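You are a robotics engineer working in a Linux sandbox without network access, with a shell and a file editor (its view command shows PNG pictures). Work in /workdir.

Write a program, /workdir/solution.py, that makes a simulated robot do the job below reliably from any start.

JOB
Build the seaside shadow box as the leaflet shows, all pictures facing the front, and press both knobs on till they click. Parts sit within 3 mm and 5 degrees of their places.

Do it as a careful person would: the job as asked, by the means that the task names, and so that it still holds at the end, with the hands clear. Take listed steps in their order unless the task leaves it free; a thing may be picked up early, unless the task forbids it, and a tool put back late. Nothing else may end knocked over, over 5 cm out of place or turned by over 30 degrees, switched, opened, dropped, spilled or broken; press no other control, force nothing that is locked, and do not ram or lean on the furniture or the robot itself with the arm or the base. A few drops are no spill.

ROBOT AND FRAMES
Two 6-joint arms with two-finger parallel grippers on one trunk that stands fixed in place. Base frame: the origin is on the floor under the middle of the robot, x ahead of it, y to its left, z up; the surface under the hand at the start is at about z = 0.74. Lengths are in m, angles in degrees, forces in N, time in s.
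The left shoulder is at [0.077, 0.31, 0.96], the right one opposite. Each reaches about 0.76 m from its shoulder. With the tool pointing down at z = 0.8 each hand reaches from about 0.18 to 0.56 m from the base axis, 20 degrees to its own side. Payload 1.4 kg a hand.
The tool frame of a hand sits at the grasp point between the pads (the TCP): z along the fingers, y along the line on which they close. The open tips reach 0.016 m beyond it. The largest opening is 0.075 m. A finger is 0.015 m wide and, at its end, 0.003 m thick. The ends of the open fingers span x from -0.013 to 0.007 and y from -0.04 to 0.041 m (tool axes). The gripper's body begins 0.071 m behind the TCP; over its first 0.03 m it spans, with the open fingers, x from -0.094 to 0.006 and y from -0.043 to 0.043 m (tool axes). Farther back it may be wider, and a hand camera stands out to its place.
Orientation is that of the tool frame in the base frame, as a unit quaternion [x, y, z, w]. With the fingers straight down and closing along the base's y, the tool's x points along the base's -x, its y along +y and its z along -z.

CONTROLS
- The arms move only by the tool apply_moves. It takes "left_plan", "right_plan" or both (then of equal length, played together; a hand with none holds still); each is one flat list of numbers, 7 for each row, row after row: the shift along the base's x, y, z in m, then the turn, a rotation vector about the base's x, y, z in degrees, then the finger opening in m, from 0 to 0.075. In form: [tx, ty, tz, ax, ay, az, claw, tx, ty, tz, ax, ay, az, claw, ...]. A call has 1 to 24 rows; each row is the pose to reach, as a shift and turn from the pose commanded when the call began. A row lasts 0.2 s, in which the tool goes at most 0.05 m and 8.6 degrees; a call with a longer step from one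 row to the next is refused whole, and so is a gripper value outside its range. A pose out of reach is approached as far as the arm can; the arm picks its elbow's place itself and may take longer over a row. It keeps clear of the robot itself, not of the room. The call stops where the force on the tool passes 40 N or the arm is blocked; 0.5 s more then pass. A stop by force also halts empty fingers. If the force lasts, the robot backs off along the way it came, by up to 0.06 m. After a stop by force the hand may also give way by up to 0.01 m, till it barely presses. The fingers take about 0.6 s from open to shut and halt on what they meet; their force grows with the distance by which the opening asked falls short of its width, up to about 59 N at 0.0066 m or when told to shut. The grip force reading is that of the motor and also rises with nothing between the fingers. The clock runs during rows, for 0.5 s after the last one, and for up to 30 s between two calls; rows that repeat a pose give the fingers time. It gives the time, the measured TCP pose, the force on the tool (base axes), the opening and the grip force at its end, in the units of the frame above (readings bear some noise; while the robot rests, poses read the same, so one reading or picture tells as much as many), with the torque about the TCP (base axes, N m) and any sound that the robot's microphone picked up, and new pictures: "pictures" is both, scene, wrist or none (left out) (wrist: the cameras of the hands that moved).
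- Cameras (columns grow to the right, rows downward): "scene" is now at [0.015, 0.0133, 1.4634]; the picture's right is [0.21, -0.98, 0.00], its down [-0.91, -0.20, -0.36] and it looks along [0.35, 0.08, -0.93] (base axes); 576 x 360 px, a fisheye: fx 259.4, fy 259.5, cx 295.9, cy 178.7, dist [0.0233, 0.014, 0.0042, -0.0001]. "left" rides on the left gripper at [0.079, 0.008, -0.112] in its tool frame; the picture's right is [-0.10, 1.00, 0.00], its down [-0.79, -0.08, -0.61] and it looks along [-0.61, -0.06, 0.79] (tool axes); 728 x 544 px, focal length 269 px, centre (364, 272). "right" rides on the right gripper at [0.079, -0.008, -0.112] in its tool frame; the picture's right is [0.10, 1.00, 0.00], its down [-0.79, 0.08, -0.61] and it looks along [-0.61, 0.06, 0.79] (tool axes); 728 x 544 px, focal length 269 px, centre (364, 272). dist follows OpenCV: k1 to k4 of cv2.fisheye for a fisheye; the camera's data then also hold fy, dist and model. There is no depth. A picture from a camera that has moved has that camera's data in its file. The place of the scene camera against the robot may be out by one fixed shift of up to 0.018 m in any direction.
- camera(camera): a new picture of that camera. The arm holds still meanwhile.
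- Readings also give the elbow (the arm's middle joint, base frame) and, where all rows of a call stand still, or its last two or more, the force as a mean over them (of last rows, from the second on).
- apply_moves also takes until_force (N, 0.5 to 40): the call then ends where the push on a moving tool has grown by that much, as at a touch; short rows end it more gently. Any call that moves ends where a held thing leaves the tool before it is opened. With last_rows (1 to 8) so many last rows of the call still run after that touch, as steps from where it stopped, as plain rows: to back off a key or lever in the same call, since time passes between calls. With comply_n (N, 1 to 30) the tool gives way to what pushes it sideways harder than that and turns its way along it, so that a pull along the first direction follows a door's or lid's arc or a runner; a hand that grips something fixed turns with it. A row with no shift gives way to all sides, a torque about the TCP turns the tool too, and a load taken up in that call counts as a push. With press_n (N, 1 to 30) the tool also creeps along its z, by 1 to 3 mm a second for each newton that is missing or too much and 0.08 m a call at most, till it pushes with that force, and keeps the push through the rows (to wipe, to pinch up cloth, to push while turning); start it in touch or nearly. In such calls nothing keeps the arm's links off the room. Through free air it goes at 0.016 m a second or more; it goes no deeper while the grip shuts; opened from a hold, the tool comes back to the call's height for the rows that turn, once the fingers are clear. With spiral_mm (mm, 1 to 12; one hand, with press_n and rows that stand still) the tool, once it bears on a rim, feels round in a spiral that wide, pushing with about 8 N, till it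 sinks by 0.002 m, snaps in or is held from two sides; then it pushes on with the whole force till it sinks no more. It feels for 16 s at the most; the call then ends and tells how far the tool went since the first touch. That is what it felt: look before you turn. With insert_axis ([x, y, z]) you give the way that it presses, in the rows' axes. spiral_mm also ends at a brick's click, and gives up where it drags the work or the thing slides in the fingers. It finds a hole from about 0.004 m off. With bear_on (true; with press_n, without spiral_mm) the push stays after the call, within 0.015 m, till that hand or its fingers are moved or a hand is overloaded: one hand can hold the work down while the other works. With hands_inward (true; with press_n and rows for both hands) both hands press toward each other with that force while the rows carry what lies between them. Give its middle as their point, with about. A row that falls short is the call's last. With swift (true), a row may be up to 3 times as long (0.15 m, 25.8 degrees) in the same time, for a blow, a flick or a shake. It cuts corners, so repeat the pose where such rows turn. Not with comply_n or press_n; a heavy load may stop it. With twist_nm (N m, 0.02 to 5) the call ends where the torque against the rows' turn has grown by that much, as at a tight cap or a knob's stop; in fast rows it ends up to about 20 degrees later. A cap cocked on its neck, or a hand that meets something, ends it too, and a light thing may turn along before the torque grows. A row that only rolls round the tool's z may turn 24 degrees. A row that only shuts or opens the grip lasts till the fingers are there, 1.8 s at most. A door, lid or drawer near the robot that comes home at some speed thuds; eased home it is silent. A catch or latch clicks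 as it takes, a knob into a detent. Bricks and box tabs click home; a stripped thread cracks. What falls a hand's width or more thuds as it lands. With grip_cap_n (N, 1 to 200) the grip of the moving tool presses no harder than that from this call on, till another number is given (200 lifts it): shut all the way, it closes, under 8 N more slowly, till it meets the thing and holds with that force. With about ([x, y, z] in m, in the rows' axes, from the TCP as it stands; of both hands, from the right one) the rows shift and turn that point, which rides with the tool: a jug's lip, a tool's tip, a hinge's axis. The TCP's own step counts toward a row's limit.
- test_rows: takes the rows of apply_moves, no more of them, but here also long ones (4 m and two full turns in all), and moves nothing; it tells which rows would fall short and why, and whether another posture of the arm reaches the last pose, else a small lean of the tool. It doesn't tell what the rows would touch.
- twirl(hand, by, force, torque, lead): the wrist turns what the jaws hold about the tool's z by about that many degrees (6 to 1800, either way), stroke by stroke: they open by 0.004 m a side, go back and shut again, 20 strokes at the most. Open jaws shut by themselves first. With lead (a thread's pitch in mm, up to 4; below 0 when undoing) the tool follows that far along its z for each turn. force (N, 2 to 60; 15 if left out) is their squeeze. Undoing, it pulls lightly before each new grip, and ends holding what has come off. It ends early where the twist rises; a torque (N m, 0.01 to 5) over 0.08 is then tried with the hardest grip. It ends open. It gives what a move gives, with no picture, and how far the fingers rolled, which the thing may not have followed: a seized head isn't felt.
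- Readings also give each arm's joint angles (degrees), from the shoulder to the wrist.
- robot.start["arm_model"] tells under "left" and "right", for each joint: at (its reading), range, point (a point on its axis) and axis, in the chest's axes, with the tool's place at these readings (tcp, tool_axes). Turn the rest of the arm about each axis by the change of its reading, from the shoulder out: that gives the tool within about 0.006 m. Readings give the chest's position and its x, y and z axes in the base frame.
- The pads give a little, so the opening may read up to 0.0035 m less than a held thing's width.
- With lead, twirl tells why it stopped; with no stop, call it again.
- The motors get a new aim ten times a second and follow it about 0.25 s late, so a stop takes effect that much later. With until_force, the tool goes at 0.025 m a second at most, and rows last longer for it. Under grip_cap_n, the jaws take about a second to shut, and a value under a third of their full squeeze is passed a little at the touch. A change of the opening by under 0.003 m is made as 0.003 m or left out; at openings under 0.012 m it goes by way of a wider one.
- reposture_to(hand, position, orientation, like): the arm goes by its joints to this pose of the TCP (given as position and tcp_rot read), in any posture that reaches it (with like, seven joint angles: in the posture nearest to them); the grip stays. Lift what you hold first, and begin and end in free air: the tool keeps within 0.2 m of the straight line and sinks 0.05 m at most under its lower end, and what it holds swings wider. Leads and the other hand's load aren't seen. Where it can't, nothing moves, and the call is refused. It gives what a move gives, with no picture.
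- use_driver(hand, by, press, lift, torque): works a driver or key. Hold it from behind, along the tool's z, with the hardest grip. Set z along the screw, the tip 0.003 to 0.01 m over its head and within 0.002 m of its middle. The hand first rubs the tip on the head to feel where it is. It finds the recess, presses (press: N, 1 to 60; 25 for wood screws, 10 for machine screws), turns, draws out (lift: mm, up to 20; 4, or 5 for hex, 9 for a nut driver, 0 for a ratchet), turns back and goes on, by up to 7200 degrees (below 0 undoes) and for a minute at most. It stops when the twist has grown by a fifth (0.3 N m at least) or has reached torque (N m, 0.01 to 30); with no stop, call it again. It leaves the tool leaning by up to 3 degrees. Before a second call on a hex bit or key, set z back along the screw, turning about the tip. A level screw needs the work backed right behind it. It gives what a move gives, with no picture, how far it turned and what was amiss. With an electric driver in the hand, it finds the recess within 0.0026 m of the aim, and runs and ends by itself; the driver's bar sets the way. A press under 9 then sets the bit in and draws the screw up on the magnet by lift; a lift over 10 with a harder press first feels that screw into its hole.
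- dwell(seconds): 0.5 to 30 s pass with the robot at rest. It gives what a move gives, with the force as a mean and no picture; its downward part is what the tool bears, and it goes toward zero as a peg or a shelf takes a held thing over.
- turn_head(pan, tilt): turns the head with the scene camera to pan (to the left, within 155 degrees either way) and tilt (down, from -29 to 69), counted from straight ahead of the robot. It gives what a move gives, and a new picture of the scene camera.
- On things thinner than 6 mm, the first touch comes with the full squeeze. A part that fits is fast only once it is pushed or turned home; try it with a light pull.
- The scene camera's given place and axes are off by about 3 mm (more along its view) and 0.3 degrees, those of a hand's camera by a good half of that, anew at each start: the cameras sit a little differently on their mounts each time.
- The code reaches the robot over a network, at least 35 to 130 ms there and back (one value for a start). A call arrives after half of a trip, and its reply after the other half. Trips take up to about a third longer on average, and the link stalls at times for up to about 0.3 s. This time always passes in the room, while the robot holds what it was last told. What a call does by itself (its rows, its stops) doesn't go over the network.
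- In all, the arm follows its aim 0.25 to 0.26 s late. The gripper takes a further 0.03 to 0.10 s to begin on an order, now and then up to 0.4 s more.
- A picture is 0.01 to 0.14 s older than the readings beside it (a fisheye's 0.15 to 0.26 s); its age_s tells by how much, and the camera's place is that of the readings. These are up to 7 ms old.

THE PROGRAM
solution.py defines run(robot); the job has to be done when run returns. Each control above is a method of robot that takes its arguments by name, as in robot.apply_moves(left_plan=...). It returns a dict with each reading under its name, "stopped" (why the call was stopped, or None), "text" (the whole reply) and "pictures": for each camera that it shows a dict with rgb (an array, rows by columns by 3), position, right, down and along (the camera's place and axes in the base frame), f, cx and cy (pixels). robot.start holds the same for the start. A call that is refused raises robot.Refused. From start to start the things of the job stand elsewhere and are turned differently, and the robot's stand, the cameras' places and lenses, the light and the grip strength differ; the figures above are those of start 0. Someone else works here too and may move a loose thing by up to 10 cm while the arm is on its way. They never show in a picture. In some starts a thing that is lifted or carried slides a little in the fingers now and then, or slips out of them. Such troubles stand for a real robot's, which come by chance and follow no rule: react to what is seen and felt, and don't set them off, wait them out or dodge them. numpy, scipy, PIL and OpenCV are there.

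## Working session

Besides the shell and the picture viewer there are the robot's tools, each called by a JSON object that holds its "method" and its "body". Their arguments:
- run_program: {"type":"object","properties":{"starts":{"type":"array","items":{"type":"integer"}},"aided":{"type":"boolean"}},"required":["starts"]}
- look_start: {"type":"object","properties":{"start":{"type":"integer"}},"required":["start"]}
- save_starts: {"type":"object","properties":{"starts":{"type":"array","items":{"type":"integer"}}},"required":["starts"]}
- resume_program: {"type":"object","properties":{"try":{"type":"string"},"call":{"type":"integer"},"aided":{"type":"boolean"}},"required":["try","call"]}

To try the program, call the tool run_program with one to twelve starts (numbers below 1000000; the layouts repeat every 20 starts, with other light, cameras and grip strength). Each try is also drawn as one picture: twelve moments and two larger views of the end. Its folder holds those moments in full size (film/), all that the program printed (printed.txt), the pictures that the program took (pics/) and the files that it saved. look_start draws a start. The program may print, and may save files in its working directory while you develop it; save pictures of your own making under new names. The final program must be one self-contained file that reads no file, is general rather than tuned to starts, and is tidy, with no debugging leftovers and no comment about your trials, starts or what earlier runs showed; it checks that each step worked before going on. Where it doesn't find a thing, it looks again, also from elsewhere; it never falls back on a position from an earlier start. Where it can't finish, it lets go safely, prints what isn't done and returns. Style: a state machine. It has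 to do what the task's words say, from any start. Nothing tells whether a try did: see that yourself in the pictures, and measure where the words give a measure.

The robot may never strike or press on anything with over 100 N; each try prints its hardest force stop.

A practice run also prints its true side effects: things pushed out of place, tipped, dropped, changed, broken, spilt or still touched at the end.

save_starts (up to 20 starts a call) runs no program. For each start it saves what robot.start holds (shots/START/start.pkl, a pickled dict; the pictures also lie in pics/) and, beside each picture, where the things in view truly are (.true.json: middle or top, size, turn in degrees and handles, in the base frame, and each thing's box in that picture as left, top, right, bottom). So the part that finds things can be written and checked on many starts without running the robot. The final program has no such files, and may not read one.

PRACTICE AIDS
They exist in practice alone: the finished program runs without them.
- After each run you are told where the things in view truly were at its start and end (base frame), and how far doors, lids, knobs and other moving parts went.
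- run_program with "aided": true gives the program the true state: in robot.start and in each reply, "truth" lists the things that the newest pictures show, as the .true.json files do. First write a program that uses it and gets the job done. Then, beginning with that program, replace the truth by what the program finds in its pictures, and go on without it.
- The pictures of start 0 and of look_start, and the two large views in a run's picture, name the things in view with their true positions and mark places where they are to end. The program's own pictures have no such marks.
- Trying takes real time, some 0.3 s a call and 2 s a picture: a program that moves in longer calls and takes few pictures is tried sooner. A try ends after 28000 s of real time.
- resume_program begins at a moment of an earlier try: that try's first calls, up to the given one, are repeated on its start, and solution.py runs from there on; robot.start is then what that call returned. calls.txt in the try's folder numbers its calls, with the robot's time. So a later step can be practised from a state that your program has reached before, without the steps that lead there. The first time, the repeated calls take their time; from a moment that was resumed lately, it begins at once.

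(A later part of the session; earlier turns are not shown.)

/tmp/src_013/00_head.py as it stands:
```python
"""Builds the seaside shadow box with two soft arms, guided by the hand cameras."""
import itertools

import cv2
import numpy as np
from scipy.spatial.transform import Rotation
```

```bash
cd /workdir && cat src/00_head.py src/10_geometry.py src/15_chain.py src/20_render.py
```

```text
"""Builds the seaside shadow box with two soft arms, guided by the hand cameras."""
import contextlib
import itertools

import cv2
import numpy as np
from scipy.spatial.transform import Rotation

# ---------------------------------------------------------------------------
# Poses (4 x 4 matrices; lengths in m, angles in degrees unless said otherwise)
# ---------------------------------------------------------------------------
MM = 0.001


def rotation(vector):
    """Rotation matrix of a rotation vector in radians."""
    return cv2.Rodrigues(np.asarray(vector, float))[0]


def rotation_vector(matrix):
    """Rotation vector, in radians, of a rotation matrix."""
    return Rotation.from_matrix(matrix[:3, :3]).as_rotvec()


def pose(position=(0, 0, 0), matrix=None):
    result = np.eye(4)
    result[:3, 3] = position
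    if matrix is not None:
        result[:3, :3] = matrix
    return result


def shift(x=0.0, y=0.0, z=0.0):
    return pose((x, y, z))


def turn(axis, degrees):
    return pose(matrix=rotation(np.radians(degrees) * np.eye(3)["xyz".index(axis)]))


def inverse(T):
    return pose(-T[:3, :3].T @ T[:3, 3], T[:3, :3].T)


def apply(T, points):
    return np.asarray(points, float) @ T[:3, :3].T + T[:3, 3]


def nudge(step):
    """The pose of a small step: three shifts, then a rotation vector in radians."""
    return pose(step[:3], rotation(step[3:]))


def step_of(T):
    return np.r_[T[:3, 3], rotation_vector(T)]


def cross_matrix(v):
    return np.array([[0, -v[2], v[1]], [v[2], 0, -v[0]], [-v[1], v[0], 0.0]])


def adjoint(T):
    """Carries a small step from the frame T into the frame that T is given in."""
    result = np.zeros((6, 6))
    result[:3, :3] = result[3:, 3:] = T[:3, :3]
    result[:3, 3:] = cross_matrix(T[:3, 3]) @ T[:3, :3]
    return result


def heading(T):
    return np.degrees(np.arctan2(T[1, 0], T[0, 0]))


def tilt(T):
    return np.degrees(np.arccos(np.clip(T[2, 2], -1, 1)))


def wrap(degrees, period=360):
    return (degrees + period / 2) % period - period / 2


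def blend(A, B, share):
    """The pose that share of the way from A to B."""
    arc = rotation_vector(B[:3, :3] @ A[:3, :3].T)
    return pose(A[:3, 3] + share * (B[:3, 3] - A[:3, 3]), rotation(share * arc) @ A[:3, :3])


def gap(A, B):
    """Distance (m) and angle (degrees) between two poses."""
    return (np.linalg.norm(A[:3, 3] - B[:3, 3]),
            np.degrees(np.linalg.norm(rotation_vector(A[:3, :3].T @ B[:3, :3]))))


# ---------------------------------------------------------------------------
# Arm kinematics
# ---------------------------------------------------------------------------
JOINTS = [0, 1, 3, 4, 5, 6]


def spins(axis, radians):
    """Rotation matrices about one axis, one for each angle."""
    K = cross_matrix(axis)
    radians = np.asarray(radians)[..., None, None]
    return np.eye(3) + np.sin(radians) * K + (1 - np.cos(radians)) * (K @ K)


def swing(axis, a, b):
    """The angle about the axis, in radians, that takes direction a toward direction b."""
    return np.arctan2(np.cross(a, b) @ axis, (a * b).sum(-1) - (a @ axis) * (b @ axis))


class Chain:
    """One arm: a swivel, three parallel hinges, and a wrist whose two axes meet."""

    def __init__(self, start, side):
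        model, chest = start["arm_model"][side], pose(start["chest position"], np.array(start["chest axes"]).T)
        self.rest, self.limits = np.array(model["at"])[JOINTS], np.array(model["range"])[JOINTS]
        self.points = apply(chest, model["point"])[JOINTS]
        self.axes = np.array(model["axis"])[JOINTS] @ chest[:3, :3].T
        self.axes /= np.linalg.norm(self.axes, axis=1)[:, None]
        self.tool = chest @ pose(model["tcp"], Rotation.from_matrix(np.array(model["tool_axes"]).T).as_matrix())
        self.wrist = self.points[5] + self.axes[5] * ((self.points[4] - self.points[5]) @ self.axes[5])

    def forward(self, angles):
        """The tool's pose, each joint's place, and the tool's step (own frame) for a radian of each joint."""
        T, places, axes = np.eye(4), [], []
        for point, axis, angle in zip(self.points, self.axes, np.radians(angles - self.rest)):
            places.append(apply(T, point))
            axes.append(T[:3, :3] @ axis)
            R = rotation(axis * angle)
            T = T @ pose(point - R @ point, R)
        T, places, axes = T @ self.tool, np.array(places), np.array(axes)
        return T, places, np.vstack([(np.cross(axes, T[:3, 3] - places) @ T[:3, :3]).T, (axes @ T[:3, :3]).T])

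    def solve(self, poses, offsets=0.0):
        """Joint angles (less offsets) for tool poses, and the degrees to spare (below 0: out of reach)."""
        poses = np.asarray(poses)
        swivel, hinge, _, _, bend, roll = self.axes
        base, shoulder, elbow, knuckle = self.points[:4]
        wrist = poses[..., :3, :3] @ apply(inverse(self.tool), self.wrist) + poses[..., :3, 3] - base
        first = swing(swivel, self.wrist - base, wrist)
        back = spins(swivel, -first)
        rest = back @ poses[..., :3, :3] @ self.tool[:3, :3].T
        pointing = rest @ roll
        a, b = hinge @ roll, hinge @ np.cross(bend, roll)
        fifth = np.sign(b) * (np.arcsin(np.clip(pointing @ hinge, -1, 1)) - np.arcsin(a))
        pitch = swing(hinge, spins(bend, fifth) @ roll, pointing)
        sixth = swing(roll, bend, spins(bend, -fifth) @ spins(hinge, -pitch) @ rest @ bend)
        span = (back @ wrist[..., None])[..., 0] + base - spins(hinge, pitch) @ (self.wrist - knuckle) - shoulder
        upper, fore = elbow - shoulder, knuckle - elbow
        sizes = np.linalg.norm(upper), np.linalg.norm(fore)
        cosine = ((span ** 2).sum(-1) - sizes[0] ** 2 - sizes[1] ** 2) / (2 * sizes[0] * sizes[1])
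        third = np.arccos(np.clip(cosine, -1, 1)) - swing(hinge, upper, fore)
        second = swing(hinge, upper + spins(hinge, third) @ fore, span)
        angles = np.stack([first, second, third, pitch - second - third, fifth, sixth], -1)
        middle = self.limits.mean(1)
        angles = middle + wrap(self.rest + np.degrees(angles) - offsets - middle)
        spare = np.minimum(angles - self.limits[:, 0], self.limits[:, 1] - angles).min(-1)
        return angles, np.minimum(spare, (0.97 - cosine) * 100)


# ---------------------------------------------------------------------------
# Meshes and a small renderer
# ---------------------------------------------------------------------------
class Mesh:
    """Convex, flat-coloured faces, and the boxes that bound them. Sizes are given in mm and kept in m."""

    def __init__(self):
        self.faces, self.colours, self.normals, self.shades, self.solids = [], [], [], [], []

    def fill(self, corners):
        low, high = np.min(corners, 0) * MM, np.max(corners, 0) * MM
        self.solids.append((shift(*(low + high) / 2), (high - low) / 2))
        return self

    def face(self, corners, colour, outward, shade=None):
        corners = np.array(corners, float) * MM
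        normal = np.cross(corners - corners.mean(0), np.roll(corners, -1, 0) - corners.mean(0)).sum(0)
        size = np.linalg.norm(normal)
        if size > 1e-12:
            self.faces.append(corners)
            self.normals.append(normal / size * (1 if normal @ outward >= 0 else -1))
            self.colours.append(colour)
            self.shades.append(np.nan if shade is None else shade)
        return self

    def loft(self, first, second, colour, ends=(True, True)):
        """The convex solid between two rings of corners. An end may have a colour of its own."""
        first, second = np.array(first, float), np.array(second, float)
        middle = (first.mean(0) + second.mean(0)) / 2
        for k in range(len(first)):
            quad = np.array([first[k - 1], first[k], second[k], second[k - 1]])
            self.face(quad, colour, quad.mean(0) - middle)
        for ring, end in zip((first, second), ends):
            if end:
                self.face(ring, colour if end is True else end, ring.mean(0) - middle)
        return self.fill(np.vstack([first, second]))

    def block(self, xs, ys, zs, colour, top=True):
        ring = [(xs[0], ys[0]), (xs[1], ys[0]), (xs[1], ys[1]), (xs[0], ys[1])]
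        return self.loft([(x, y, zs[0]) for x, y in ring], [(x, y, zs[1]) for x, y in ring], colour, (True, top))

    def drum(self, x, y, zs, radii, colour, top=True):
        rings = [[(x + u, y + v, z) for u, v in disc(0, 0, r)] for z, r in zip(zs, radii)]
        return self.loft(*rings, colour, (False, top))

    def add(self, other, T=np.eye(4)):
        self.faces += [apply(T, face) for face in other.faces]
        self.normals += [T[:3, :3] @ normal for normal in other.normals]
        self.colours += other.colours
        self.shades += other.shades
        self.solids += [(T @ middle, half) for middle, half in other.solids]
        return self

    def skin(self, spacing=0.016):
        """Points on the outsides of the bounding boxes."""
        points = []
        for middle, half in self.solids:
            grid = np.stack(np.meshgrid(*(np.linspace(-h, h, 2 + int(2 * h / spacing)) for h in half)), -1)
            points.append(apply(middle, grid[(np.abs(grid) > half - 1e-9).sum(-1) >= 2]))
        return np.vstack(points)

    def packed(self):
        if getattr(self, "count", None) != len(self.faces):
            self.count = len(self.faces)
            self.corners = np.vstack(self.faces)
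            self.starts = np.cumsum([0] + [len(face) for face in self.faces])
            self.table = np.array(self.normals), np.array(self.colours, float), np.array(self.shades)
        return self


def disc(x, y, radius, count=16):
    angles = np.arange(count) * 2 * np.pi / count
    return np.c_[x + radius * np.cos(angles), y + radius * np.sin(angles)]


class Lens:
    """A pinhole camera's focal length, centre and picture size, in pixels."""

    def __init__(self, f, cx, cy, width, height):
        self.f, self.cx, self.cy, self.width, self.height = f, cx, cy, width, height

    def project(self, points):
        points = np.atleast_2d(points)
        return points[:, :2] / np.maximum(points[:, 2:], 1e-3) * self.f + (self.cx, self.cy)

    def rays(self, pixels):
        pixels = np.atleast_2d(pixels)
        return np.c_[(pixels - (self.cx, self.cy)) / self.f, np.ones(len(pixels))]

    def scaled(self, factor):
        return Lens(self.f * factor, (self.cx + 0.5) * factor - 0.5, (self.cy + 0.5) * factor - 0.5,
                    int(self.width * factor), int(self.height * factor))

    def cropped(self, x0, y0, x1, y1):
        return Lens(self.f, self.cx - x0, self.cy - y0, x1 - x0, y1 - y0)


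def clip_near(corners, near=0.012):
    kept = []
    for a, b in zip(corners, np.roll(corners, -1, 0)):
        if a[2] >= near:
            kept.append(a)
        if (a[2] >= near) != (b[2] >= near):
            kept.append(a + (b - a) * (near - a[2]) / (b[2] - a[2]))
    return np.array(kept)


def render(items, camera, lens, fine=2):
    """Draws (mesh, pose) items from a camera pose, fine times oversampled.

    Gives the colour picture, and for each of its pixels the nearest item within it
    (-1 for the table) and that item's inverse depth.
    """
    big = lens.scaled(fine)
    nearness = np.zeros((big.height, big.width), np.float32)
    index = np.zeros(nearness.shape, np.int32)
    xs = ((np.arange(big.width) - big.cx) / big.f).astype(np.float32)
    ys = ((np.arange(big.height) - big.cy) / big.f).astype(np.float32)
    palette, owners = [np.array([TABLE_COLOUR], float)], [-1]
    to_camera = inverse(camera)
    for number, (mesh, T) in enumerate(items):
        normals, colours, shades = mesh.packed().table
        upward = np.clip(normals @ T[2, :3], 0, 1)
        palette.append(colours * np.where(np.isnan(shades), 0.66 + 0.34 * upward, shades)[:, None])
        local = to_camera @ T
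        points = apply(local, mesh.corners)
        normals = normals @ local[:3, :3].T
        firsts = mesh.starts[:-1]
        offsets = (normals * points[firsts]).sum(1)
        pixels = big.project(points)
        low, high = np.minimum.reduceat(pixels, firsts), np.maximum.reduceat(pixels, firsts)
        closest = np.minimum.reduceat(points[:, 2], firsts)
        inside = (high >= 0).all(1) & (low < (big.width, big.height)).all(1)
        ahead = np.maximum.reduceat(points[:, 2], firsts) > 0.012
        for k in np.flatnonzero((offsets < -1e-6) & ahead & (inside | (closest < 0.012))):
            span = slice(mesh.starts[k], mesh.starts[k + 1])
            outline = pixels[span] if closest[k] >= 0.012 else big.project(clip_near(points[span]))
            x0, y0 = np.maximum(np.ceil(outline.min(0)), 0).astype(int)
            x1, y1 = np.minimum(np.floor(outline.max(0)) + 1, (big.width, big.height)).astype(int)
            if x1 <= x0 or y1 <= y0:
                continue
            following = np.concatenate([outline[1:], outline[:1]])
            rise = following[:, 1] - outline[:, 1]
            along = (np.arange(y0, y1)[:, None] - outline[:, 1]) / np.where(rise == 0, 1e-12, rise)
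            crossing = outline[:, 0] + along * (following[:, 0] - outline[:, 0])
            met = (along >= 0) & (along <= 1)
            left = np.where(met, crossing, 1e9).min(1).astype(np.float32)[:, None]
            right = np.where(met, crossing, -1e9).max(1).astype(np.float32)[:, None]
            columns = np.arange(x0, x1, dtype=np.float32)
            a, b, c = (normals[k] / offsets[k]).astype(np.float32)
            here = (a * xs[x0:x1] + c) + (b * ys[y0:y1])[:, None]
            window = nearness[y0:y1, x0:x1]
            wins = (columns >= left) & (columns <= right) & (here > window)
            np.copyto(window, here, where=wins)
            np.copyto(index[y0:y1, x0:x1], len(owners) + k, where=wins)
        owners += [number] * len(offsets)
    size = (lens.width, lens.height)
    colour = cv2.resize(np.take(np.vstack(palette).astype(np.uint8), index, 0), size, interpolation=cv2.INTER_AREA)
    middle = slice(fine // 2, None, fine)
    return colour, np.take(np.array(owners, np.int16), index[middle, middle]), nearness[middle, middle]
```

```bash
cd /workdir && cat src/30_track.py src/40_parts.py
```

```text
# ---------------------------------------------------------------------------
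# Comparing a rendered view with a real picture
# ---------------------------------------------------------------------------
CHANNELS = np.array([[0.33, 0.45, 0.22], [1.5, -1.5, 0.0], [-0.6, -0.6, 1.2]], np.float32)


def features(rgb, blur=0.7):
    """Log brightness and two log colour ratios: steps in them hardly depend on the light."""
    return cv2.transform(np.log(cv2.GaussianBlur(rgb.astype(np.float32), (0, 0), blur) + 14), CHANNELS)


def gradients(image):
    return (cv2.Sobel(image, cv2.CV_32F, 1, 0, scale=0.125), cv2.Sobel(image, cv2.CV_32F, 0, 1, scale=0.125))


def sample(image, x, y):
    return cv2.remap(image, x.astype(np.float32), y.astype(np.float32), cv2.INTER_LINEAR,
                     borderMode=cv2.BORDER_REPLICATE)


class Picture:
    """A pinhole picture, with its features at full, half and quarter size."""

    def __init__(self, rgb, lens):
        self.rgb, self.lens, self.levels = rgb, lens, {}

    def level(self, shrink):
        if shrink not in self.levels:
            lens = self.lens.scaled(1 / shrink)
            whole = self.rgb[:lens.height * shrink, :lens.width * shrink]
            small = cv2.resize(whole, (lens.width, lens.height), interpolation=cv2.INTER_AREA)
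            self.levels[shrink] = lens, features(small)
        return self.levels[shrink]


def camera_pose(shot):
    axes = np.array([shot["right"], shot["down"], shot["along"]]).T
    return pose(shot["position"], Rotation.from_matrix(axes).as_matrix())


def hand_picture(shot):
    height, width = shot["rgb"].shape[:2]
    return Picture(shot["rgb"], Lens(shot["f"], shot["cx"] - 0.5, shot["cy"] - 0.5, width, height))


def overhead_picture(shot):
    """The fisheye's picture as a pinhole camera in its place would take it, looking straight down; and that pose."""
    lens = Lens(320, 340, 400, 680, 380)
    overhead = pose(shot["position"], np.array([[0, -1, 0], [-1, 0, 0], [0, 0, -1.0]]))
    pixels = np.mgrid[:lens.height, :lens.width][::-1].reshape(2, -1).T
    rays = lens.rays(pixels) @ (inverse(camera_pose(shot)) @ overhead)[:3, :3].T
    radius = np.hypot(rays[:, 0], rays[:, 1]) + 1e-9
    angle = np.arctan2(radius, rays[:, 2])
    scale = angle * np.polyval([*shot["dist"][::-1], 1], angle ** 2) / radius
    x, y = (shot[centre] - 0.5 + shot[focal] * rays[:, k] * scale
            for k, (centre, focal) in enumerate((("cx", "f"), ("cy", "fy"))))
    maps = (values.reshape(lens.height, lens.width).astype(np.float32) for values in (x, y))
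    return Picture(cv2.remap(shot["rgb"], *maps, cv2.INTER_CUBIC, borderMode=cv2.BORDER_REPLICATE), lens), overhead


def window_round(items, camera, lens, margin):
    """The part of the picture in which the items lie, or None."""
    points = np.vstack([apply(inverse(camera) @ T, mesh.packed().corners) for mesh, T in items])
    if points[:, 2].max() < 0.02:
        return None
    pixels = lens.project(points)
    x0, y0 = np.maximum(pixels.min(0) - margin, 0).astype(int)
    x1, y1 = np.minimum(pixels.max(0) + margin, (lens.width, lens.height)).astype(int)
    return (x0, y0, x1, y1) if min(x1 - x0, y1 - y0) > 8 else None


class Edges:
    """Points on the edges of a rendered view, and how well the picture matches them when shifted.

    targets are the items whose edges count, others only stand in front or behind, and
    nothing near the screens (the hand's own fingers) is used.
    """
    STEP = 0.5

    def __init__(self, picture, camera, targets, others=(), screens=(), shrink=1, reach=4, most=500):
        lens, real = picture.level(shrink)
        self.count = 0
        window = window_round(targets, camera, lens, 8)
        if window is None:
            return
        crop = lens.cropped(*window)
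        colour, owner, nearness = render([*targets, *others, *screens], camera, crop, 2 if shrink < 4 else 3)
        drawn = features(colour)
        gx, gy = gradients(drawn)
        xx, xy, yy = (np.einsum("ijk,ijk->ij", a, b) for a, b in ((gx, gx), (gx, gy), (gy, gy)))
        strength = np.sqrt(xx + yy)
        usable = strength > 0.045
        if screens:
            hidden = (owner >= len(targets) + len(others)).astype(np.uint8)
            usable &= cv2.dilate(hidden, disc_kernel(max(2, 4 // shrink))) == 0
        usable[:4] = usable[-4:] = usable[:, :4] = usable[:, -4:] = False
        v, u = np.nonzero(usable)
        if not len(u):
            return
        angle = 0.5 * np.arctan2(2 * xy[v, u], xx[v, u] - yy[v, u])
        normal = np.c_[np.cos(angle), np.sin(angle)]
        across = np.rint(normal).astype(int)
        ridge = ((strength[v, u] >= strength[v + across[:, 1], u + across[:, 0]])
                 & (strength[v, u] > strength[v - across[:, 1], u - across[:, 0]]))
        u, v, normal = u[ridge], v[ridge], normal[ridge]
        around = np.array([(0, 0), (1, 0), (-1, 0), (0, 1), (0, -1), (1, 1), (1, -1), (-1, 1), (-1, -1)])
        us, vs = u[:, None] + around[:, 0], v[:, None] + around[:, 1]
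        pick = np.arange(len(u)), nearness[vs, us].argmax(1)
        item, near = owner[vs, us][pick], nearness[vs, us][pick]
        chosen = []
        for number in range(len(targets)):
            own = np.flatnonzero(item == number)
            chosen.append(own[np.random.default_rng(0).permutation(len(own))[:most]])
        chosen = np.concatenate(chosen)
        self.count = len(chosen)
        if not self.count:
            return
        self.item, self.normal = item[chosen], normal[chosen]
        local = np.c_[u, v][chosen].astype(float)
        self.pixel = local + window[:2]
        self.point = crop.rays(local) / near[chosen, None]
        self.focal = lens.f
        self.shifts = np.arange(-reach, reach + 0.01, self.STEP)
        self._match(drawn, local, real, reach)

    def _slopes(self, image, pixels, half):
        """The change of the features across each edge, smoothed along it."""
        steps = np.arange(-half - self.STEP, half + self.STEP + 0.01, self.STEP)
        nx, ny = self.normal[:, :1], self.normal[:, 1:]
        values = sum(sample(image, pixels[:, :1] + nx * steps - ny * side, pixels[:, 1:] + ny * steps + nx * side)
                     for side in (-1.2, 0, 1.2)) / 3
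        return (values[:, 2:] - values[:, :-2]) / (2 * self.STEP)

    def _match(self, drawn, local, real, reach, half=3.0):
        """Scores each shift. Where the colours agree the brightness may step the wrong way, as it does in shadows."""
        taper = np.exp(-0.5 * (np.arange(-half, half + 0.01, self.STEP) / 2.0) ** 2).astype(np.float32)
        wanted, seen = self._slopes(drawn, local, half), self._slopes(real, self.pixel, half + reach)
        windows = np.lib.stride_tricks.sliding_window_view(seen, len(taper), 1)
        products = np.einsum("nsct,ntc->cns", windows, wanted * taper[:, None])
        light, colour = products[0], products[1] + products[2]
        product = colour + np.maximum(light, np.minimum(-0.7 * light, 2 * colour))
        energy = np.lib.stride_tricks.sliding_window_view((seen ** 2).sum(2), len(taper), 1) @ taper
        self.contrast = np.sqrt((wanted ** 2).sum(2) @ taper)
        floor = (0.22 * self.contrast[:, None]) ** 2 + 0.035 ** 2
        self.score = product / (self.contrast[:, None] * np.sqrt(energy + floor))

    def peaks(self, expected, spread):
        """For each point, the best match near the expected shift: its shift and its score."""
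        rows = np.arange(self.count)
        inner = self.score[:, 1:-1]
        summit = (inner >= self.score[:, :-2]) & (inner > self.score[:, 2:])
        merit = np.where(summit, inner - 0.15 * ((self.shifts[1:-1] - expected[:, None]) / spread) ** 2, -1e9)
        best = merit.argmax(1) + 1
        before, at, after = (self.score[rows, best + k] for k in (-1, 0, 1))
        fraction = np.clip(0.5 * (after - before) / np.maximum(2 * at - before - after, 1e-6), -1, 1)
        return self.shifts[best] + fraction * self.STEP, np.where(summit.any(1), at, 0)

    def solve(self, maps, blurs, prior, start, trusted):
        """The step that best lays the edges on the picture, given a prior (information, mean 0).

        For each target, maps holds its step in the camera's frame for a unit of each unknown,
        blurs the spread of that step which no picture removes, and trusted whether to use it.
        start is the step that the rendering already contains. Gives the whole step, the
        information that the picture adds, and each point's agreement from 0 to 1.
        """
        slopes = pixel_slopes(self.point, self.normal, self.focal)
        members = [np.flatnonzero(self.item == number) for number in range(len(maps))]
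        step, expected = np.zeros(len(start)), np.zeros(self.count)
        spread = max(self.shifts[-1] * 0.6, 1.0)
        for _ in range(9):
            found, score = self.peaks(expected, spread)
            agreement = np.clip((score - 0.3) / 0.4, 0, 1) / (1 + ((found - expected) / (0.8 * spread)) ** 2) ** 2
            weighted = slopes * (0.8 * agreement * np.minimum(self.contrast / 0.3, 1))[:, None]
            information, pull = np.zeros(prior.shape), -prior @ start
            for own, moves, blur, used in zip(members, maps, blurs, trusted):
                if used and len(own):
                    sharp = weighted[own].T @ slopes[own]
                    softened = moves.T @ np.linalg.inv(np.eye(6) + sharp @ blur)
                    information += softened @ sharp @ moves
                    pull += softened @ (weighted[own].T @ found[own])
            step = np.linalg.solve(information + prior, pull)
            expected = (slopes * (maps @ step)[self.item]).sum(1)
            spread = max(spread * 0.7, 0.9)
        return start + step, information, np.clip((score - 0.3) / 0.3, 0, 1) * (np.abs(found - expected) < 1.2)


def pixel_slopes(points, directions, focal):
    """How far points move along directions in the picture, in pixels, for a step in the camera's frame."""
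    x, y, z = np.atleast_2d(points).T
    nx, ny = np.asarray(directions, float).T
    by_shift = focal * np.c_[nx / z, ny / z, -(nx * x + ny * y) / z ** 2]
    return np.c_[by_shift, np.cross(points, by_shift)]


def disc_kernel(radius):
    return cv2.getStructuringElement(cv2.MORPH_ELLIPSE, (2 * radius + 1, 2 * radius + 1))


def direction_field(image):
    """Gradients scaled to about unit length wherever there is an edge."""
    field = np.dstack(gradients(image))
    return field / np.sqrt((field ** 2).sum(2, keepdims=True) + 0.06 ** 2)


# ---------------------------------------------------------------------------
# The kit. Every part has x to the right, y to the back and z up from its foot (mm).
# ---------------------------------------------------------------------------
TABLE_Z = 0.74
BOARD_TOP, FLOOR_TOP, POST_TOP, PIN_TOP, LID_THICKNESS, SOCKET_DEPTH = 7.0, 12.0, 103.0, 118.5, 5.8, 8.6
PINS = (np.array([-80.5, -54.5]), np.array([80.5, 54.5]))

TABLE_COLOUR, SAND, SEA, BEECH = (200, 172, 130), (200, 182, 124), (72, 142, 190), (205, 172, 122)
WALNUT, WALNUT_TOP, PLYWOOD, SLATE = (128, 82, 54), (158, 110, 80), (165, 118, 88), (104, 108, 112)
WHITE, RED, YELLOW, GREEN = (235, 230, 222), (180, 42, 44), (220, 175, 45), (80, 150, 70)
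PALE_BLUE, TEAL, NAVY, CHARCOAL = (170, 205, 225), (85, 165, 165), (35, 85, 150), (62, 62, 64)


def rectangle(x0, x1, z0, z1):
    return [(x0, z0), (x1, z0), (x1, z1), (x0, z1)]


def stroke(a, b, width):
    a, b = np.array(a, float), np.array(b, float)
    side = np.array([b[1] - a[1], a[0] - b[0]]) * width / 2 / np.linalg.norm(b - a)
    return [a - side, b - side, b + side, a + side]


def plate(pieces, paint=(), edge=PLYWOOD, back=BEECH):
    """A 4 mm plate from convex (outline, colour) pieces, with painted shapes on its front."""
    mesh = Mesh()
    for outline, colour in pieces:
        mesh.loft([(x, -2, z) for x, z in outline], [(x, 2, z) for x, z in outline], edge, (colour, back or colour))
    for layer, (outline, colour) in enumerate(paint):
        for side in (-1, 1)[:1 if back else 2]:
            mesh.face([(x, side * (2.02 + 0.002 * layer), z) for x, z in outline], colour, (0, side, 0))
    return mesh


def tab(length, colour=PLYWOOD, height=9.5):
    return rectangle(-length / 2, length / 2, 0, height), colour


def breakers(length, count, top, drop, colour, foam, tab_length):
    width = length / count
    arc = [(width / 2 * s, top - drop * s * s) for s in np.linspace(1, -1, 7)]
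    pieces, paint = [tab(tab_length)], []
    for middle in (np.arange(count) - (count - 1) / 2) * width:
        foot = [(middle - width / 2, 9.5), (middle + width / 2, 9.5)]
        pieces.append((foot + [(middle + x, z) for x, z in arc], foam))
        paint.append((foot + [(middle + x, z - 2.6) for x, z in arc], colour))
    return plate(pieces, paint)


def huts_mesh():
    pieces, paint = [tab(30)], []
    for x, colour in ((-20, RED), (0, YELLOW), (20, GREEN)):
        foot = [(x - 10, 9.5), (x + 10, 9.5)]
        pieces.append((foot + [(x + 10, 35.7), (x, 45), (x - 10, 35.7)], WHITE))
        paint += [(foot + [(x + 10, 33.2), (x, 42.3), (x - 10, 33.2)], colour),
                  (rectangle(x - 4.2, x + 4.2, 13.2, 32), WHITE), (disc(x, 37.8, 2.1, 8), WHITE)]
    return plate(pieces, paint)


def boat_mesh():
    return plate([tab(18, (45, 110, 160), 21.5), ([(-15, 21.5), (15, 21.5), (22, 31.5), (-22, 31.5)], RED),
                  ([(-20.5, 31.5), (21, 31.5), (11, 47), (-10.6, 47)], WHITE),
                  ([(-10.6, 47), (11, 47), (1, 62), (-1, 62)], WHITE)],
                 [([(-17, 33.5), (-2, 33.5), (-2, 58)], YELLOW), (rectangle(-1, 1, 31.5, 62), WALNUT),
                  ([(-18.5, 27.2), (18.5, 27.2), (19.5, 29), (-19.5, 29)], WHITE)])


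def pier_mesh():
    return plate([tab(38), (rectangle(-34, 34, 9.5, 44), (105, 165, 195)), (rectangle(-28, -2, 44, 54), WHITE),
                  ([(-30, 54), (0, 54), (-9, 61), (-21, 61)], GREEN)],
                 [(rectangle(-34, 34, 40, 44), WALNUT)]
                 + [(rectangle(x - 1.2, x + 1.2, 9.5, 40), WALNUT) for x in range(-30, 31, 10)]
                 + [(rectangle(x - 1.5, x + 1.5, 46, 52), (35, 55, 90)) for x in (-24, -18, -12, -6)])


def lighthouse_mesh():
    def band(z0, z1):
        a, b = (10.3 - (z - 25) * 4 / 45 for z in (z0, z1))
        return [(-a, z0), (a, z0), (b, z1), (-b, z1)]

    return plate([tab(22), ([(-18, 9.5), (18, 9.5), (16, 20), (11, 25), (-12, 25), (-17, 21)], (105, 95, 88)),
                  (band(25, 70), RED), (rectangle(-8.3, 8.3, 70, 73), (35, 32, 30)),
                  (rectangle(-5, 5, 73, 79.7), YELLOW), ([(-6.8, 79.7), (6.8, 79.7), (0, 87)], RED)],
                 [(band(z0, z1), WHITE) for z0, z1 in ((25, 31.7), (39.5, 46.7), (54.5, 61.7))])


def wheel_mesh():
    cabins = disc(0, 58, 23.5, 12)
    return plate([tab(26), (disc(0, 58, 29, 24), PALE_BLUE),
                  ([(-19.7, 9.5), (19.7, 9.5), (10.5, 31.5), (-10.5, 31.5)], PALE_BLUE)],
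                 [(stroke((0, 58), (x, 9.5), 2.5), (70, 82, 92)) for x in (-16, 16)]
                 + [(disc(x, z, 3.7, 10), (RED, YELLOW, (125, 75, 165))[k % 3]) for k, (x, z) in enumerate(cabins)]
                 + [(disc(0, 58, 3, 10), RED)])


def side_mesh():
    return plate([(rectangle(-50, 50, 0, 90), WHITE)],
                 [(rectangle(x, x + 8, 0, 90), TEAL) for x in range(-44, 44, 16)], WHITE, None)


def sky_mesh():
    return plate([(rectangle(-76, 76, 0, 90), (125, 180, 230))],
                 [(rectangle(-76, 76, 0, 30.5), (50, 115, 170)), (disc(15, 73, 9), (245, 210, 70))], BEECH, BEECH)


def pane_mesh():
    """Only the pane's white border is drawn; its middle is clear."""
    border = (rectangle(-76, -66, 0, 90), rectangle(66, 76, 0, 90), rectangle(-66, 66, 83, 90),
              rectangle(-66, 66, 0, 7))
    return plate([(outline, WHITE) for outline in border], (), (150, 158, 158), (175, 178, 176))


def add_socket(mesh, x, y, z, length, height, colour, floor, slot=4.7, wall=3.0, lead=1.0):
    def ring(grow, level):
        a, b = (length + slot - 4) / 2 + grow, slot / 2 + grow
        return np.array([(u, v, level) for u, v in rectangle(x - a, x + a, y - b, y + b)])

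    rings = [ring(wall, z), ring(wall, z + height), ring(lead, z + height), ring(0, z + height - 1.5 * lead),
             ring(0, z + 0.05)]
    up = np.array([0, 0, 1])
    for k, outward in enumerate(np.array([(-1, 0, 0), (0, -1, 0), (1, 0, 0), (0, 1, 0)])):
        for a, b, facing, shade in zip(rings, rings[1:], (outward, up, up, -outward), (0.6, 1, 0.92, 0.42)):
            mesh.face([a[k - 1], a[k], b[k], b[k - 1]], colour, facing, shade)
    mesh.face(rings[-1], floor, up, 0.7).fill(np.vstack(rings))


def post_mesh():
    """A corner post with its two grooves; its outer corner is at the origin."""
    mesh, neck = Mesh(), POST_TOP - 1.5
    pillars = ((-11.6, 0, -11.6, 0, (1, 0, 1, 0)), (-16, -7.9, -16, -7.9, (0, 1, 0, 1)),
               (-16, -11.6, -3.3, 0, (0, 0, 1, 0)), (-3.3, 0, -16, -11.6, (1, 0, 0, 0)))
    for x0, x1, y0, y1, grooved in pillars:
        low = rectangle(x0, x1, y0, y1)
        high = rectangle(*(np.array([x0, x1, y0, y1]) + 1.2 * np.array(grooved) * (1, -1, 1, -1)))
        for k, (outward, side) in enumerate((((-1, 0, 0), 0), ((0, -1, 0), 2), ((1, 0, 0), 1), ((0, 1, 0), 3))):
            a, b = low[k - 1], low[k]
            mesh.face([(*a, FLOOR_TOP), (*b, FLOOR_TOP), (*b, neck), (*a, neck)], WALNUT, outward,
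                      0.25 if grooved[side] else None)
            mesh.face([(*a, neck), (*b, neck), (*high[k], POST_TOP), (*high[k - 1], POST_TOP)], WALNUT, outward)
        mesh.face([(*corner, POST_TOP) for corner in high], WALNUT_TOP, (0, 0, 1))
    return mesh.fill([(-16, -16, FLOOR_TOP), (0, 0, POST_TOP)])


# For each cutout: its mesh, the length of its tab, its holder on the board, its socket in the box,
# the height to which the fingertips reach down, and how far off its middle they may pinch.
CUTOUTS = {
    "surf": (breakers(128, 7, 25, 4.5, (165, 205, 200), WHITE, 60), 60, (-62, -105), (0, -36), 12.5, 18),
    "beach huts": (huts_mesh(), 30, (85, -105), (-36, -17), 22, 0),
    "boat": (boat_mesh(), 18, (85, -50), (38, -17), 32, 0),
    "wave": (breakers(132, 6, 36, 4.5, NAVY, (130, 170, 215), 76), 76, (-62, -50), (0, 1), 15, 11),
    "pier": (pier_mesh(), 38, (-75, 10), (-32, 19), 26, 10),
    "lighthouse": (lighthouse_mesh(), 22, (95, 10), (48, 21), 54, 0),
    "big wheel": (wheel_mesh(), 26, (15, 10), (4, 37), 60, 0),
}
SIDE_HOLDERS, SKY_HOLDER, PANE_HOLDER, RAILS = ((66, 85), (-66, 85)), (-30, 115), (-30, 60), (-108, 48)
HOLDER_DEPTH = 12.0


def box_mesh():
    mesh, post = Mesh().block((-88, 88), (-62, 62), (0, FLOOR_TOP), WALNUT, SAND), post_mesh()
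    mesh.face([(x, -62.1, z) for x, z in rectangle(-28, 28, 1, 11)], (190, 145, 50), (0, -1, 0))
    for x, y in rectangle(-1, 1, -1, 1):
        mesh.add(post, pose((88 * x * MM, 62 * y * MM, 0), np.diag([x, y, 1.0])))
    for x, y in PINS:
        mesh.drum(x, y, (POST_TOP, PIN_TOP - 2), (3, 3), BEECH, False).drum(x, y, (PIN_TOP - 2, PIN_TOP), (3, 1.8), BEECH)
    for name, (_, length, _, (x, y), _, _) in CUTOUTS.items():
        add_socket(mesh, x, y, FLOOR_TOP, length, SOCKET_DEPTH,
                   (205, 185, 130) if name in ("surf", "beach huts") else SEA, (120, 105, 80))
    return mesh


def board_mesh(holders, rails=()):
    mesh = Mesh().block((-140, 140), (-140, 140), (0, BOARD_TOP), CHARCOAL, SLATE)
    for (x, y), length, depth in holders:
        add_socket(mesh, x, y, BOARD_TOP, length, depth, BEECH, CHARCOAL)
    for x in rails:
        mesh.block((x - 4, x + 4), (-100, -20), (BOARD_TOP, 15.5), BEECH)
    return mesh


def lid_mesh():
    mesh, top = Mesh(), LID_THICKNESS
    for s in (-1, 1):
        mesh.block((-88, 88), (44 * s, 62 * s), (0, top), WALNUT, WALNUT_TOP)
        mesh.block((68 * s, 88 * s), (-44, 44), (0, top), WALNUT, WALNUT_TOP)
        mesh.block((70 * s, 83.3 * s), (-7, 7), (top, 17), WALNUT)
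    for x, y in PINS:
        mesh.face([(*corner, top + 0.05) for corner in disc(x, y, 3.5)], (50, 34, 24), (0, 0, 1))
    return mesh.block((-83, 83), (-7, 7), (17, 27.3), WALNUT, WALNUT_TOP)


def knob_mesh():
    return Mesh().drum(0, 0, (0, 14.3), (9.1, 9.1), RED, False).drum(0, 0, (14.3, 17), (9.1, 6.6), (195, 52, 54))


def leaflet_mesh():
    """The leaflet on its easel, with its title and pictures as plain patches."""
    patches = [(rectangle(-182, -20, 272, 284), (130, 128, 126)), (rectangle(-143, -58, 18, 80), (140, 112, 95)),
               (rectangle(52, 148, 14, 80), (155, 118, 70))]
    patches += [(rectangle(x - 29, x + 29, z, z + 46), (178, 170, 160)) for x in (-150, -50, 50, 150) for z in (102, 186)]
    sheet = plate([(rectangle(-210, 210, 0, 297), WHITE)], patches, WHITE, WHITE)
    return Mesh().add(sheet, turn("x", -30) @ shift(y=2 * MM)).block((-210, 210), (6, 185), (0, 4), WHITE)


# ---------------------------------------------------------------------------
# The hand, in the tool frame (mm)
# ---------------------------------------------------------------------------
FINGER_TIP = 16 * MM
# Up the finger: height, far edge, thickness.
FINGER_PROFILE = np.array([(15.7, -3.8, 2.8), (9.2, -12, 3.9), (-0.8, -21.6, 5.5), (-12.8, -30.8, 7.9),
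                           (-25.8, -43.8, 13.3), (-38.8, -53, 18.6), (-50.8, -64, 23.5), (-61, -82, 26)])
MIRROR = pose(matrix=np.diag([1.0, -1.0, 1.0]))
DOWN = pose(matrix=np.diag([-1.0, 1.0, -1.0]))


def finger_rings(heights):
    rings = []
    for z in heights:
        far, thick = (np.interp(-z, -FINGER_PROFILE[:, 0], FINGER_PROFILE[:, k]) for k in (1, 2))
        inner = (15.7 - z) * 0.038
        rings.append([(far, inner, z), (6.6, inner, z), (6.6, thick, z), (far, 0.2 * inner + 0.8 * thick, z)])
    return np.array(rings)


def finger_mesh():
    mesh, rings = Mesh(), finger_rings(FINGER_PROFILE[:, 0])
    for lower, upper in zip(rings, rings[1:]):
        mesh.loft(lower, upper, (50, 50, 52))
    mesh.shades = [1.0] * len(mesh.shades)
    return mesh


FINGER = finger_mesh()
CARRIAGE = Mesh().block((-94, 8), (-28, 29), (-72, -53), CHARCOAL)
PALM = (Mesh().block((-94, 7), (-50, 50), (-100, -62), CHARCOAL).drum(-44, 0, (-200, -100), (34, 34), CHARCOAL)
        .block((69, 89), (-16, 16), (-140, -124), CHARCOAL))


def hand_items(T, width):
    jaws = T @ shift(y=width / 2), T @ MIRROR @ shift(y=width / 2)
    return [(mesh, jaw) for mesh in (FINGER, CARRIAGE) for jaw in jaws] + [(PALM, T)]


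def hand_probes(width):
    """Balls (x, y, z, radius in m) that outline the hand with its camera."""
    rings = finger_rings(np.arange(15.7, -62, -7.0))
    outer = np.vstack([rings[:, 2] + share * (rings[:, 3] - rings[:, 2]) for share in (0, 0.33, 0.67, 1)])
    outer[:, 1] += width / 2 / MM
    fingers = np.c_[np.vstack([outer, outer * (1, -1, 1)]), np.zeros(2 * len(outer))]
    body = [(x, y, -78, 12) for x in np.linspace(-82, -5, 6) for y in np.linspace(-36, 36, 5)]
    wrist = [(-44, 0, -115, 40), (-44, 0, -165, 45), (20, 0, -122, 8), (45, 0, -120, 8), (82, 0, -117, 22)]
    return np.vstack([fingers, body, wrist]) * MM
```

```bash
cd /workdir && cat src/50_belief.py src/55_view.py
```

```text
# ---------------------------------------------------------------------------
# The belief: where everything is, and how surely (one Kalman filter)
# ---------------------------------------------------------------------------
def sigmas(mm, degrees):
    """Standard deviations of a step, from shifts in mm and turns in degrees (one for all, or one per axis)."""
    return np.r_[np.broadcast_to(mm, 3) * MM, np.radians(np.broadcast_to(degrees, 3))]


def flat(mm, degrees):
    """Standard deviations for a thing that stands on a level surface."""
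    return sigmas((mm, mm, 0.1), (0.03, 0.03, degrees))


class Thing:
    """Anything with a pose against a parent (None for the base frame)."""

    def __init__(self, name, mesh, parent, local):
        self.name, self.mesh, self.parent, self.local = name, mesh, parent, local
        self.slopes, self.span = np.eye(6), None

    def pose(self):
        return self.local if self.parent is None else self.parent.pose() @ self.local

    def item(self):
        return self.mesh, self.pose()

    def advance(self, step):
        self.local = self.local @ nudge(step)

    def rides_on(self, other):
        return self is other or (self.parent is not None and self.parent.rides_on(other))


class Joints(Thing):
    """The tool's pose as the motors read it, corrected by an offset for each joint."""

    def __init__(self, chain, shoulder):
        super().__init__("joints", None, shoulder, np.eye(4))
        self.chain, self.offsets = chain, np.zeros(6)
        self.reading, self.angles, self.places = chain.tool, chain.rest, None

    def advance(self, step):
        self.offsets = self.offsets + np.degrees(step)
        self.local, self.places, self.slopes = self.chain.forward(self.angles + self.offsets)

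    def read(self, reading):
        self.reading, self.angles = reading, self.chain.solve(reading)[0]
        self.advance(np.zeros(6))


class Belief:
    """The things, and the joint covariance of a small step of each against its parent."""

    def __init__(self):
        self.things, self.spread = [], np.zeros((0, 0))

    def add(self, thing, sigma):
        size = len(self.spread)
        thing.span, self.spread = slice(size, size + 6), np.pad(self.spread, (0, 6))
        self.things.append(thing)
        self.loosen(thing, sigma)
        return thing

    def loosen(self, thing, sigma, about=np.eye(4)):
        """The thing may have moved by so much, about a frame given in its own."""
        root = adjoint(about) * sigma
        self.spread[thing.span, thing.span] += root @ root.T

    def fade(self, thing, share, sigma):
        """Keeps only a share of what is known of the thing's step."""
        self.spread[thing.span] *= share
        self.spread[:, thing.span] *= share
        self.loosen(thing, sigma * np.sqrt(1 - share ** 2))

    def put(self, thing, parent, local, sigma):
        thing.parent, thing.local = parent, local
        self.fade(thing, 0, sigma)

    def slopes(self, thing):
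        """The thing's step, in its own frame, for a unit of each unknown."""
        result, back, link = np.zeros((6, len(self.spread))), inverse(thing.pose()), thing
        while link is not None:
            result[:, link.span] = adjoint(back @ link.pose()) @ link.slopes
            link = link.parent
        return result

    def slopes_from(self, viewer, thing):
        """The thing's step against a viewer, in the viewer's frame."""
        return adjoint(inverse(viewer.pose()) @ thing.pose()) @ self.slopes(thing) - self.slopes(viewer)

    def attach(self, thing, parent):
        """From now on the thing rides on another parent."""
        before, place = self.slopes(thing), thing.pose()
        thing.parent, thing.local = parent, place if parent is None else inverse(parent.pose()) @ place
        change = np.eye(len(self.spread))
        change[thing.span] += before - self.slopes(thing)
        self.spread = change @ self.spread @ change.T

    @contextlib.contextmanager
    def riding(self, things, carrier):
        """For a while, some loose things ride on a carrier."""
        for thing in things:
            self.attach(thing, carrier)
        try:
            yield
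        finally:
            for thing in things:
                self.attach(thing, None)

    def gain(self, rows, noise):
        return self.spread @ rows.T @ np.linalg.inv(rows @ self.spread @ rows.T + np.diag(np.square(noise)))

    def tell(self, rows, surprise, noise):
        """Takes in a measurement: rows times the unknowns are surprise, give or take noise."""
        gain = self.gain(rows, noise)
        self.advance(gain @ surprise)
        self.spread = self.spread - gain @ rows @ self.spread

    def steer(self, thing, local, about, axes, sigma):
        """The thing is now at a new pose against its parent, as far as some axes of a frame in it go."""
        rows = np.zeros((6, len(self.spread)))
        rows[:, thing.span] = adjoint(inverse(about))
        self.tell(rows[axes], step_of(inverse(thing.local @ about) @ local @ about)[axes], sigma[axes])

    def advance(self, step):
        for thing in self.things:
            thing.advance(step[thing.span])

    def state(self):
        return self.spread.copy(), [dict(vars(thing)) for thing in self.things]

    def restore(self, state):
        self.spread = state[0].copy()
        for thing, values in zip(self.things, state[1]):
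            vars(thing).update(values)


# ---------------------------------------------------------------------------
# Seeing: fitting the belief to one picture, and searching it for a thing
# ---------------------------------------------------------------------------
class Match:
    """How well a thing's edges lay on a picture: the number of points, and the share that agreed."""

    def __init__(self, agreement=()):
        self.count = len(agreement)
        self.share = float(np.mean(agreement)) if self.count else 0.0
        self.seen = self.count >= 10 and self.share >= 0.4
        self.clear = self.seen and self.share >= 0.55
        self.missing = self.count >= 20 and not self.seen


def overall(matches):
    """The share of all the matched things' points that agreed."""
    return np.average([match.share for match in matches.values()], weights=[match.count + 1e-9 for match in matches.values()])


class View:
    """One picture, the camera that took it, and a function that lists the items that may hide parts of it."""

    def __init__(self, belief, picture, camera, screens=list):
        self.belief, self.picture, self.camera, self.screens, self.fields = belief, picture, camera, screens, {}

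    def corners(self, thing):
        """Some of the thing's corners that lie in the picture, in the camera's frame."""
        lens, corners = self.picture.lens, thing.mesh.packed().corners
        points = apply(inverse(self.camera.pose()) @ thing.pose(), corners[::1 + len(corners) // 60])
        pixels = lens.project(points)
        return points[(points[:, 2] > 0.03) & (pixels >= 0).all(1) & (pixels < (lens.width, lens.height)).all(1)]

    def doubt(self, thing):
        """How many pixels the thing may be off in the picture (one standard deviation)."""
        points, moves = self.corners(thing), self.belief.slopes_from(self.camera, thing)
        if not len(points):
            return 0.0
        spread = moves @ self.belief.spread @ moves.T
        rows = [pixel_slopes(points, axis, self.picture.lens.f) for axis in np.eye(2)]
        return np.sqrt(max(((slopes @ spread) * slopes).sum(1).mean() for slopes in rows))

    def field(self, shrink):
        """The directions of the picture's edges, save where something screens it."""
        if shrink not in self.fields:
            lens, real = self.picture.level(shrink)
            hidden = (render(self.screens(), self.camera.pose(), lens, 1)[1] >= 0).astype(np.uint8)
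            self.fields[shrink] = direction_field(real) * (cv2.dilate(hidden, disc_kernel(2)) == 0)[..., None]
        return self.fields[shrink]

    def slide(self, things, move, reach, shrink):
        """Draws the things, after a move, and slides the drawing over the picture by up to reach pixels.

        Gives the best score, the shift in pixels, and the middle of the things' edges in the
        camera's frame; or None if they are not in view.
        """
        lens, camera = self.picture.level(shrink)[0], self.camera.pose()
        items = [(thing.mesh, move @ thing.pose()) for thing in things]
        window = window_round(items, camera, lens, 3)
        if window is None:
            return None
        crop = lens.cropped(*window)
        colour, owner, nearness = render(items, camera, crop)
        own = (owner >= 0).astype(np.uint8)
        template = direction_field(features(colour)) * cv2.dilate(own, disc_kernel(1))[..., None]
        weight = (template ** 2).sum(2)
        v, u = np.nonzero((weight > 0.3) & (own > 0))
        if len(u) < 8:
            return None
        r, (x0, y0, x1, y1) = int(np.ceil(reach / shrink)), window
        area = np.pad(self.field(shrink), ((r, r), (r, r), (0, 0)))[y0:y1 + 2 * r, x0:x1 + 2 * r]
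        scores = sum(cv2.matchTemplate(area[..., k:k + 3].copy(), template[..., k:k + 3].copy(), cv2.TM_CCORR)
                     for k in (0, 3))
        _, best, _, place = cv2.minMaxLoc(scores / weight.sum())
        middle = crop.rays([[u.mean(), v.mean()]])[0] / nearness[v, u].mean()
        return best, (np.array(place) - r) * float(shrink), middle

    def span(self, thing, place):
        """The thing's size in the picture, in pixels, if it were at a pose."""
        size = np.ptp(thing.mesh.packed().corners, axis=0).max()
        return size * self.picture.lens.f / gap(place, self.camera.pose())[0]

    def rough_step(self, things, axis):
        """A first step that lays the things roughly on the picture, by a turn about an axis and a shift."""
        lens, camera, place = self.picture.lens, self.camera.pose(), things[0].pose()
        moves = self.belief.slopes_from(self.camera, things[0])
        turning = axis @ camera[:3, :3] @ moves[3:]
        count = int(np.degrees(np.sqrt(turning @ self.belief.spread @ turning)))
        reach, shrink = min(3 * self.doubt(things[0]), 90), 2 if self.span(things[0], place) > 180 else 1
        best, step = -np.inf, np.zeros(len(turning))
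        for angle in np.radians(2.5) * np.arange(-count, count + 1):
            spin = pose(place[:3, 3], rotation(axis * angle)) @ shift(*-place[:3, 3])
            found = self.slide(things, spin, reach, shrink)
            if found and found[0] > best:
                best, pixels, middle = found
                before = apply(inverse(spin @ camera) @ camera, middle)
                rows = np.vstack([pixel_slopes(before, np.eye(2), lens.f) @ moves, turning])
                surprise = np.r_[(lens.project(middle) - lens.project(before))[0] + pixels, angle]
                step = self.belief.gain(rows, (0.7, 0.7, np.radians(0.7))) @ surprise
        return step

    def study(self, things, others=(), doubt=None, axis=None):
        """Fits the belief to the things' edges, the first thing being the main one. Gives each thing's Match.

        doubt is how many pixels that thing may be off, and axis the one about which it may be turned the most.
        """
        belief, matches = self.belief, {thing: Match() for thing in things}
        things = [thing for thing in things if len(self.corners(thing))]
        if not things:
            return matches
        before, prior = belief.state(), np.linalg.inv(belief.spread)
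        step, information = np.zeros(len(prior)), 0
        if doubt is None:
            doubt = self.doubt(things[0])
            if doubt > 3.5:
                step = self.rough_step(things, self.camera.pose()[:3, 2] if axis is None else axis)
        levels = [(2, 4), (1, 3), (1, 2)]
        if self.span(things[0], things[0].pose()) < 120:
            levels = [(1, 4), (1, 3), (1, 2)]
        elif doubt > 2.5:
            levels = [(4, 4), (2, 4), (2, 3), (1, 3), (1, 2)]
        for shrink, reach in levels:
            belief.restore(before)
            belief.advance(step)
            camera = self.camera.pose()
            edges = Edges(self.picture, camera, [thing.item() for thing in things],
                          [thing.item() for thing in others], self.screens(), shrink, reach)
            if not edges.count:
                continue
            maps = np.array([belief.slopes_from(self.camera, thing) for thing in things])
            blurs = [self.blur(inverse(camera) @ thing.pose()) for thing in things]
            result = edges.solve(maps, blurs, prior, step, [True] * len(things))
            if (shrink, reach) == levels[-1]:
                matches.update({thing: Match(result[2][edges.item == k]) for k, thing in enumerate(things)})
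                result = edges.solve(maps, blurs, prior, step, [matches[thing].seen for thing in things])
                information = result[1]
            step = result[0]
        belief.restore(before)
        if any(match.seen for match in matches.values()):
            belief.advance(step)
            belief.spread = np.linalg.inv(prior + information)
        return matches

    def blur(self, place):
        """The spread of a thing's pose that one picture leaves, for faults of the lens and of the model."""
        root = adjoint(place) * sigmas(0.1 + 0.25 * np.linalg.norm(place[:3, 3]) / self.picture.lens.f / MM, 0.08)
        return root @ root.T

    def on_level(self, pixels, z):
        """Where the rays through the pixels meet a height."""
        camera = self.camera.pose()
        rays = self.picture.lens.rays(pixels) @ camera[:3, :3].T
        return camera[:3, 3] + rays * ((z - camera[2, 3]) / np.minimum(rays[:, 2], -0.05))[:, None]

    def slid(self, things, guess, distance, shrink):
        """The best match of the things when the first is slid over its level from a guess: score and pose."""
        camera, lens = self.camera.pose(), self.picture.lens
        reach = min(distance * lens.f / gap(guess, camera)[0], 120)
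        found = self.slide(things, guess @ inverse(things[0].pose()), reach, shrink)
        if not found:
            return -1.0, guess
        middle = apply(camera, found[2])
        return found[0], shift(*self.on_level(lens.project(found[2]) + found[1], middle[2])[0] - middle) @ guess

    def search(self, things, guesses, distance, sigma, others=(), keep=4):
        """Seeks the first thing, with those riding on it, within a distance of the guessed poses.

        If it is found the belief takes it in. Gives its Match.
        """
        belief, thing = self.belief, things[0]
        span = self.span(thing, guesses[0]) if guesses else 0
        shrink = 4 if span > 200 else 2 if span > 50 else 1
        ranked = sorted((self.slid(things, guess, distance, shrink) for guess in guesses), key=lambda pair: -pair[0])
        ranked = sorted((self.slid(things, guess, 0.02, max(shrink // 2, 1)) for _, guess in ranked[:3 * keep]),
                        key=lambda pair: -pair[0])
        before, tried = belief.state(), []
        best = 0, Match(), before
        for _, guess in ranked:
            if len(tried) < keep and all(np.greater(gap(guess, other), (0.01, 8)).any() for other in tried):
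                tried.append(guess)
                belief.restore(before)
                belief.put(thing, None, guess, sigma)
                matches = self.study(things, others, doubt=3 if shrink > 2 else 0)
                if matches[thing].seen and overall(matches) > best[0]:
                    best = overall(matches), matches[thing], belief.state()
        belief.restore(best[2])
        return best[1]

    def red_spots(self, z, diameter):
        """The places, on a level, of red patches of about that size."""
        rgb = cv2.GaussianBlur(self.picture.rgb, (0, 0), 0.7).astype(np.float32)
        red = (rgb[..., 0] > 1.75 * rgb[..., 1] + 8) & (rgb[..., 0] > 1.6 * rgb[..., 2] + 8)
        count, _, stats, middles = cv2.connectedComponentsWithStats(red.astype(np.uint8))
        if count < 2:
            return []
        places, camera = self.on_level(middles[1:], z), self.camera.pose()
        across = diameter * self.picture.lens.f / ((places - camera[:3, 3]) @ camera[:3, 2])
        fill = stats[1:, cv2.CC_STAT_AREA] / across ** 2
        return list(places[(fill > 0.2) & (fill < 2.6)])
```

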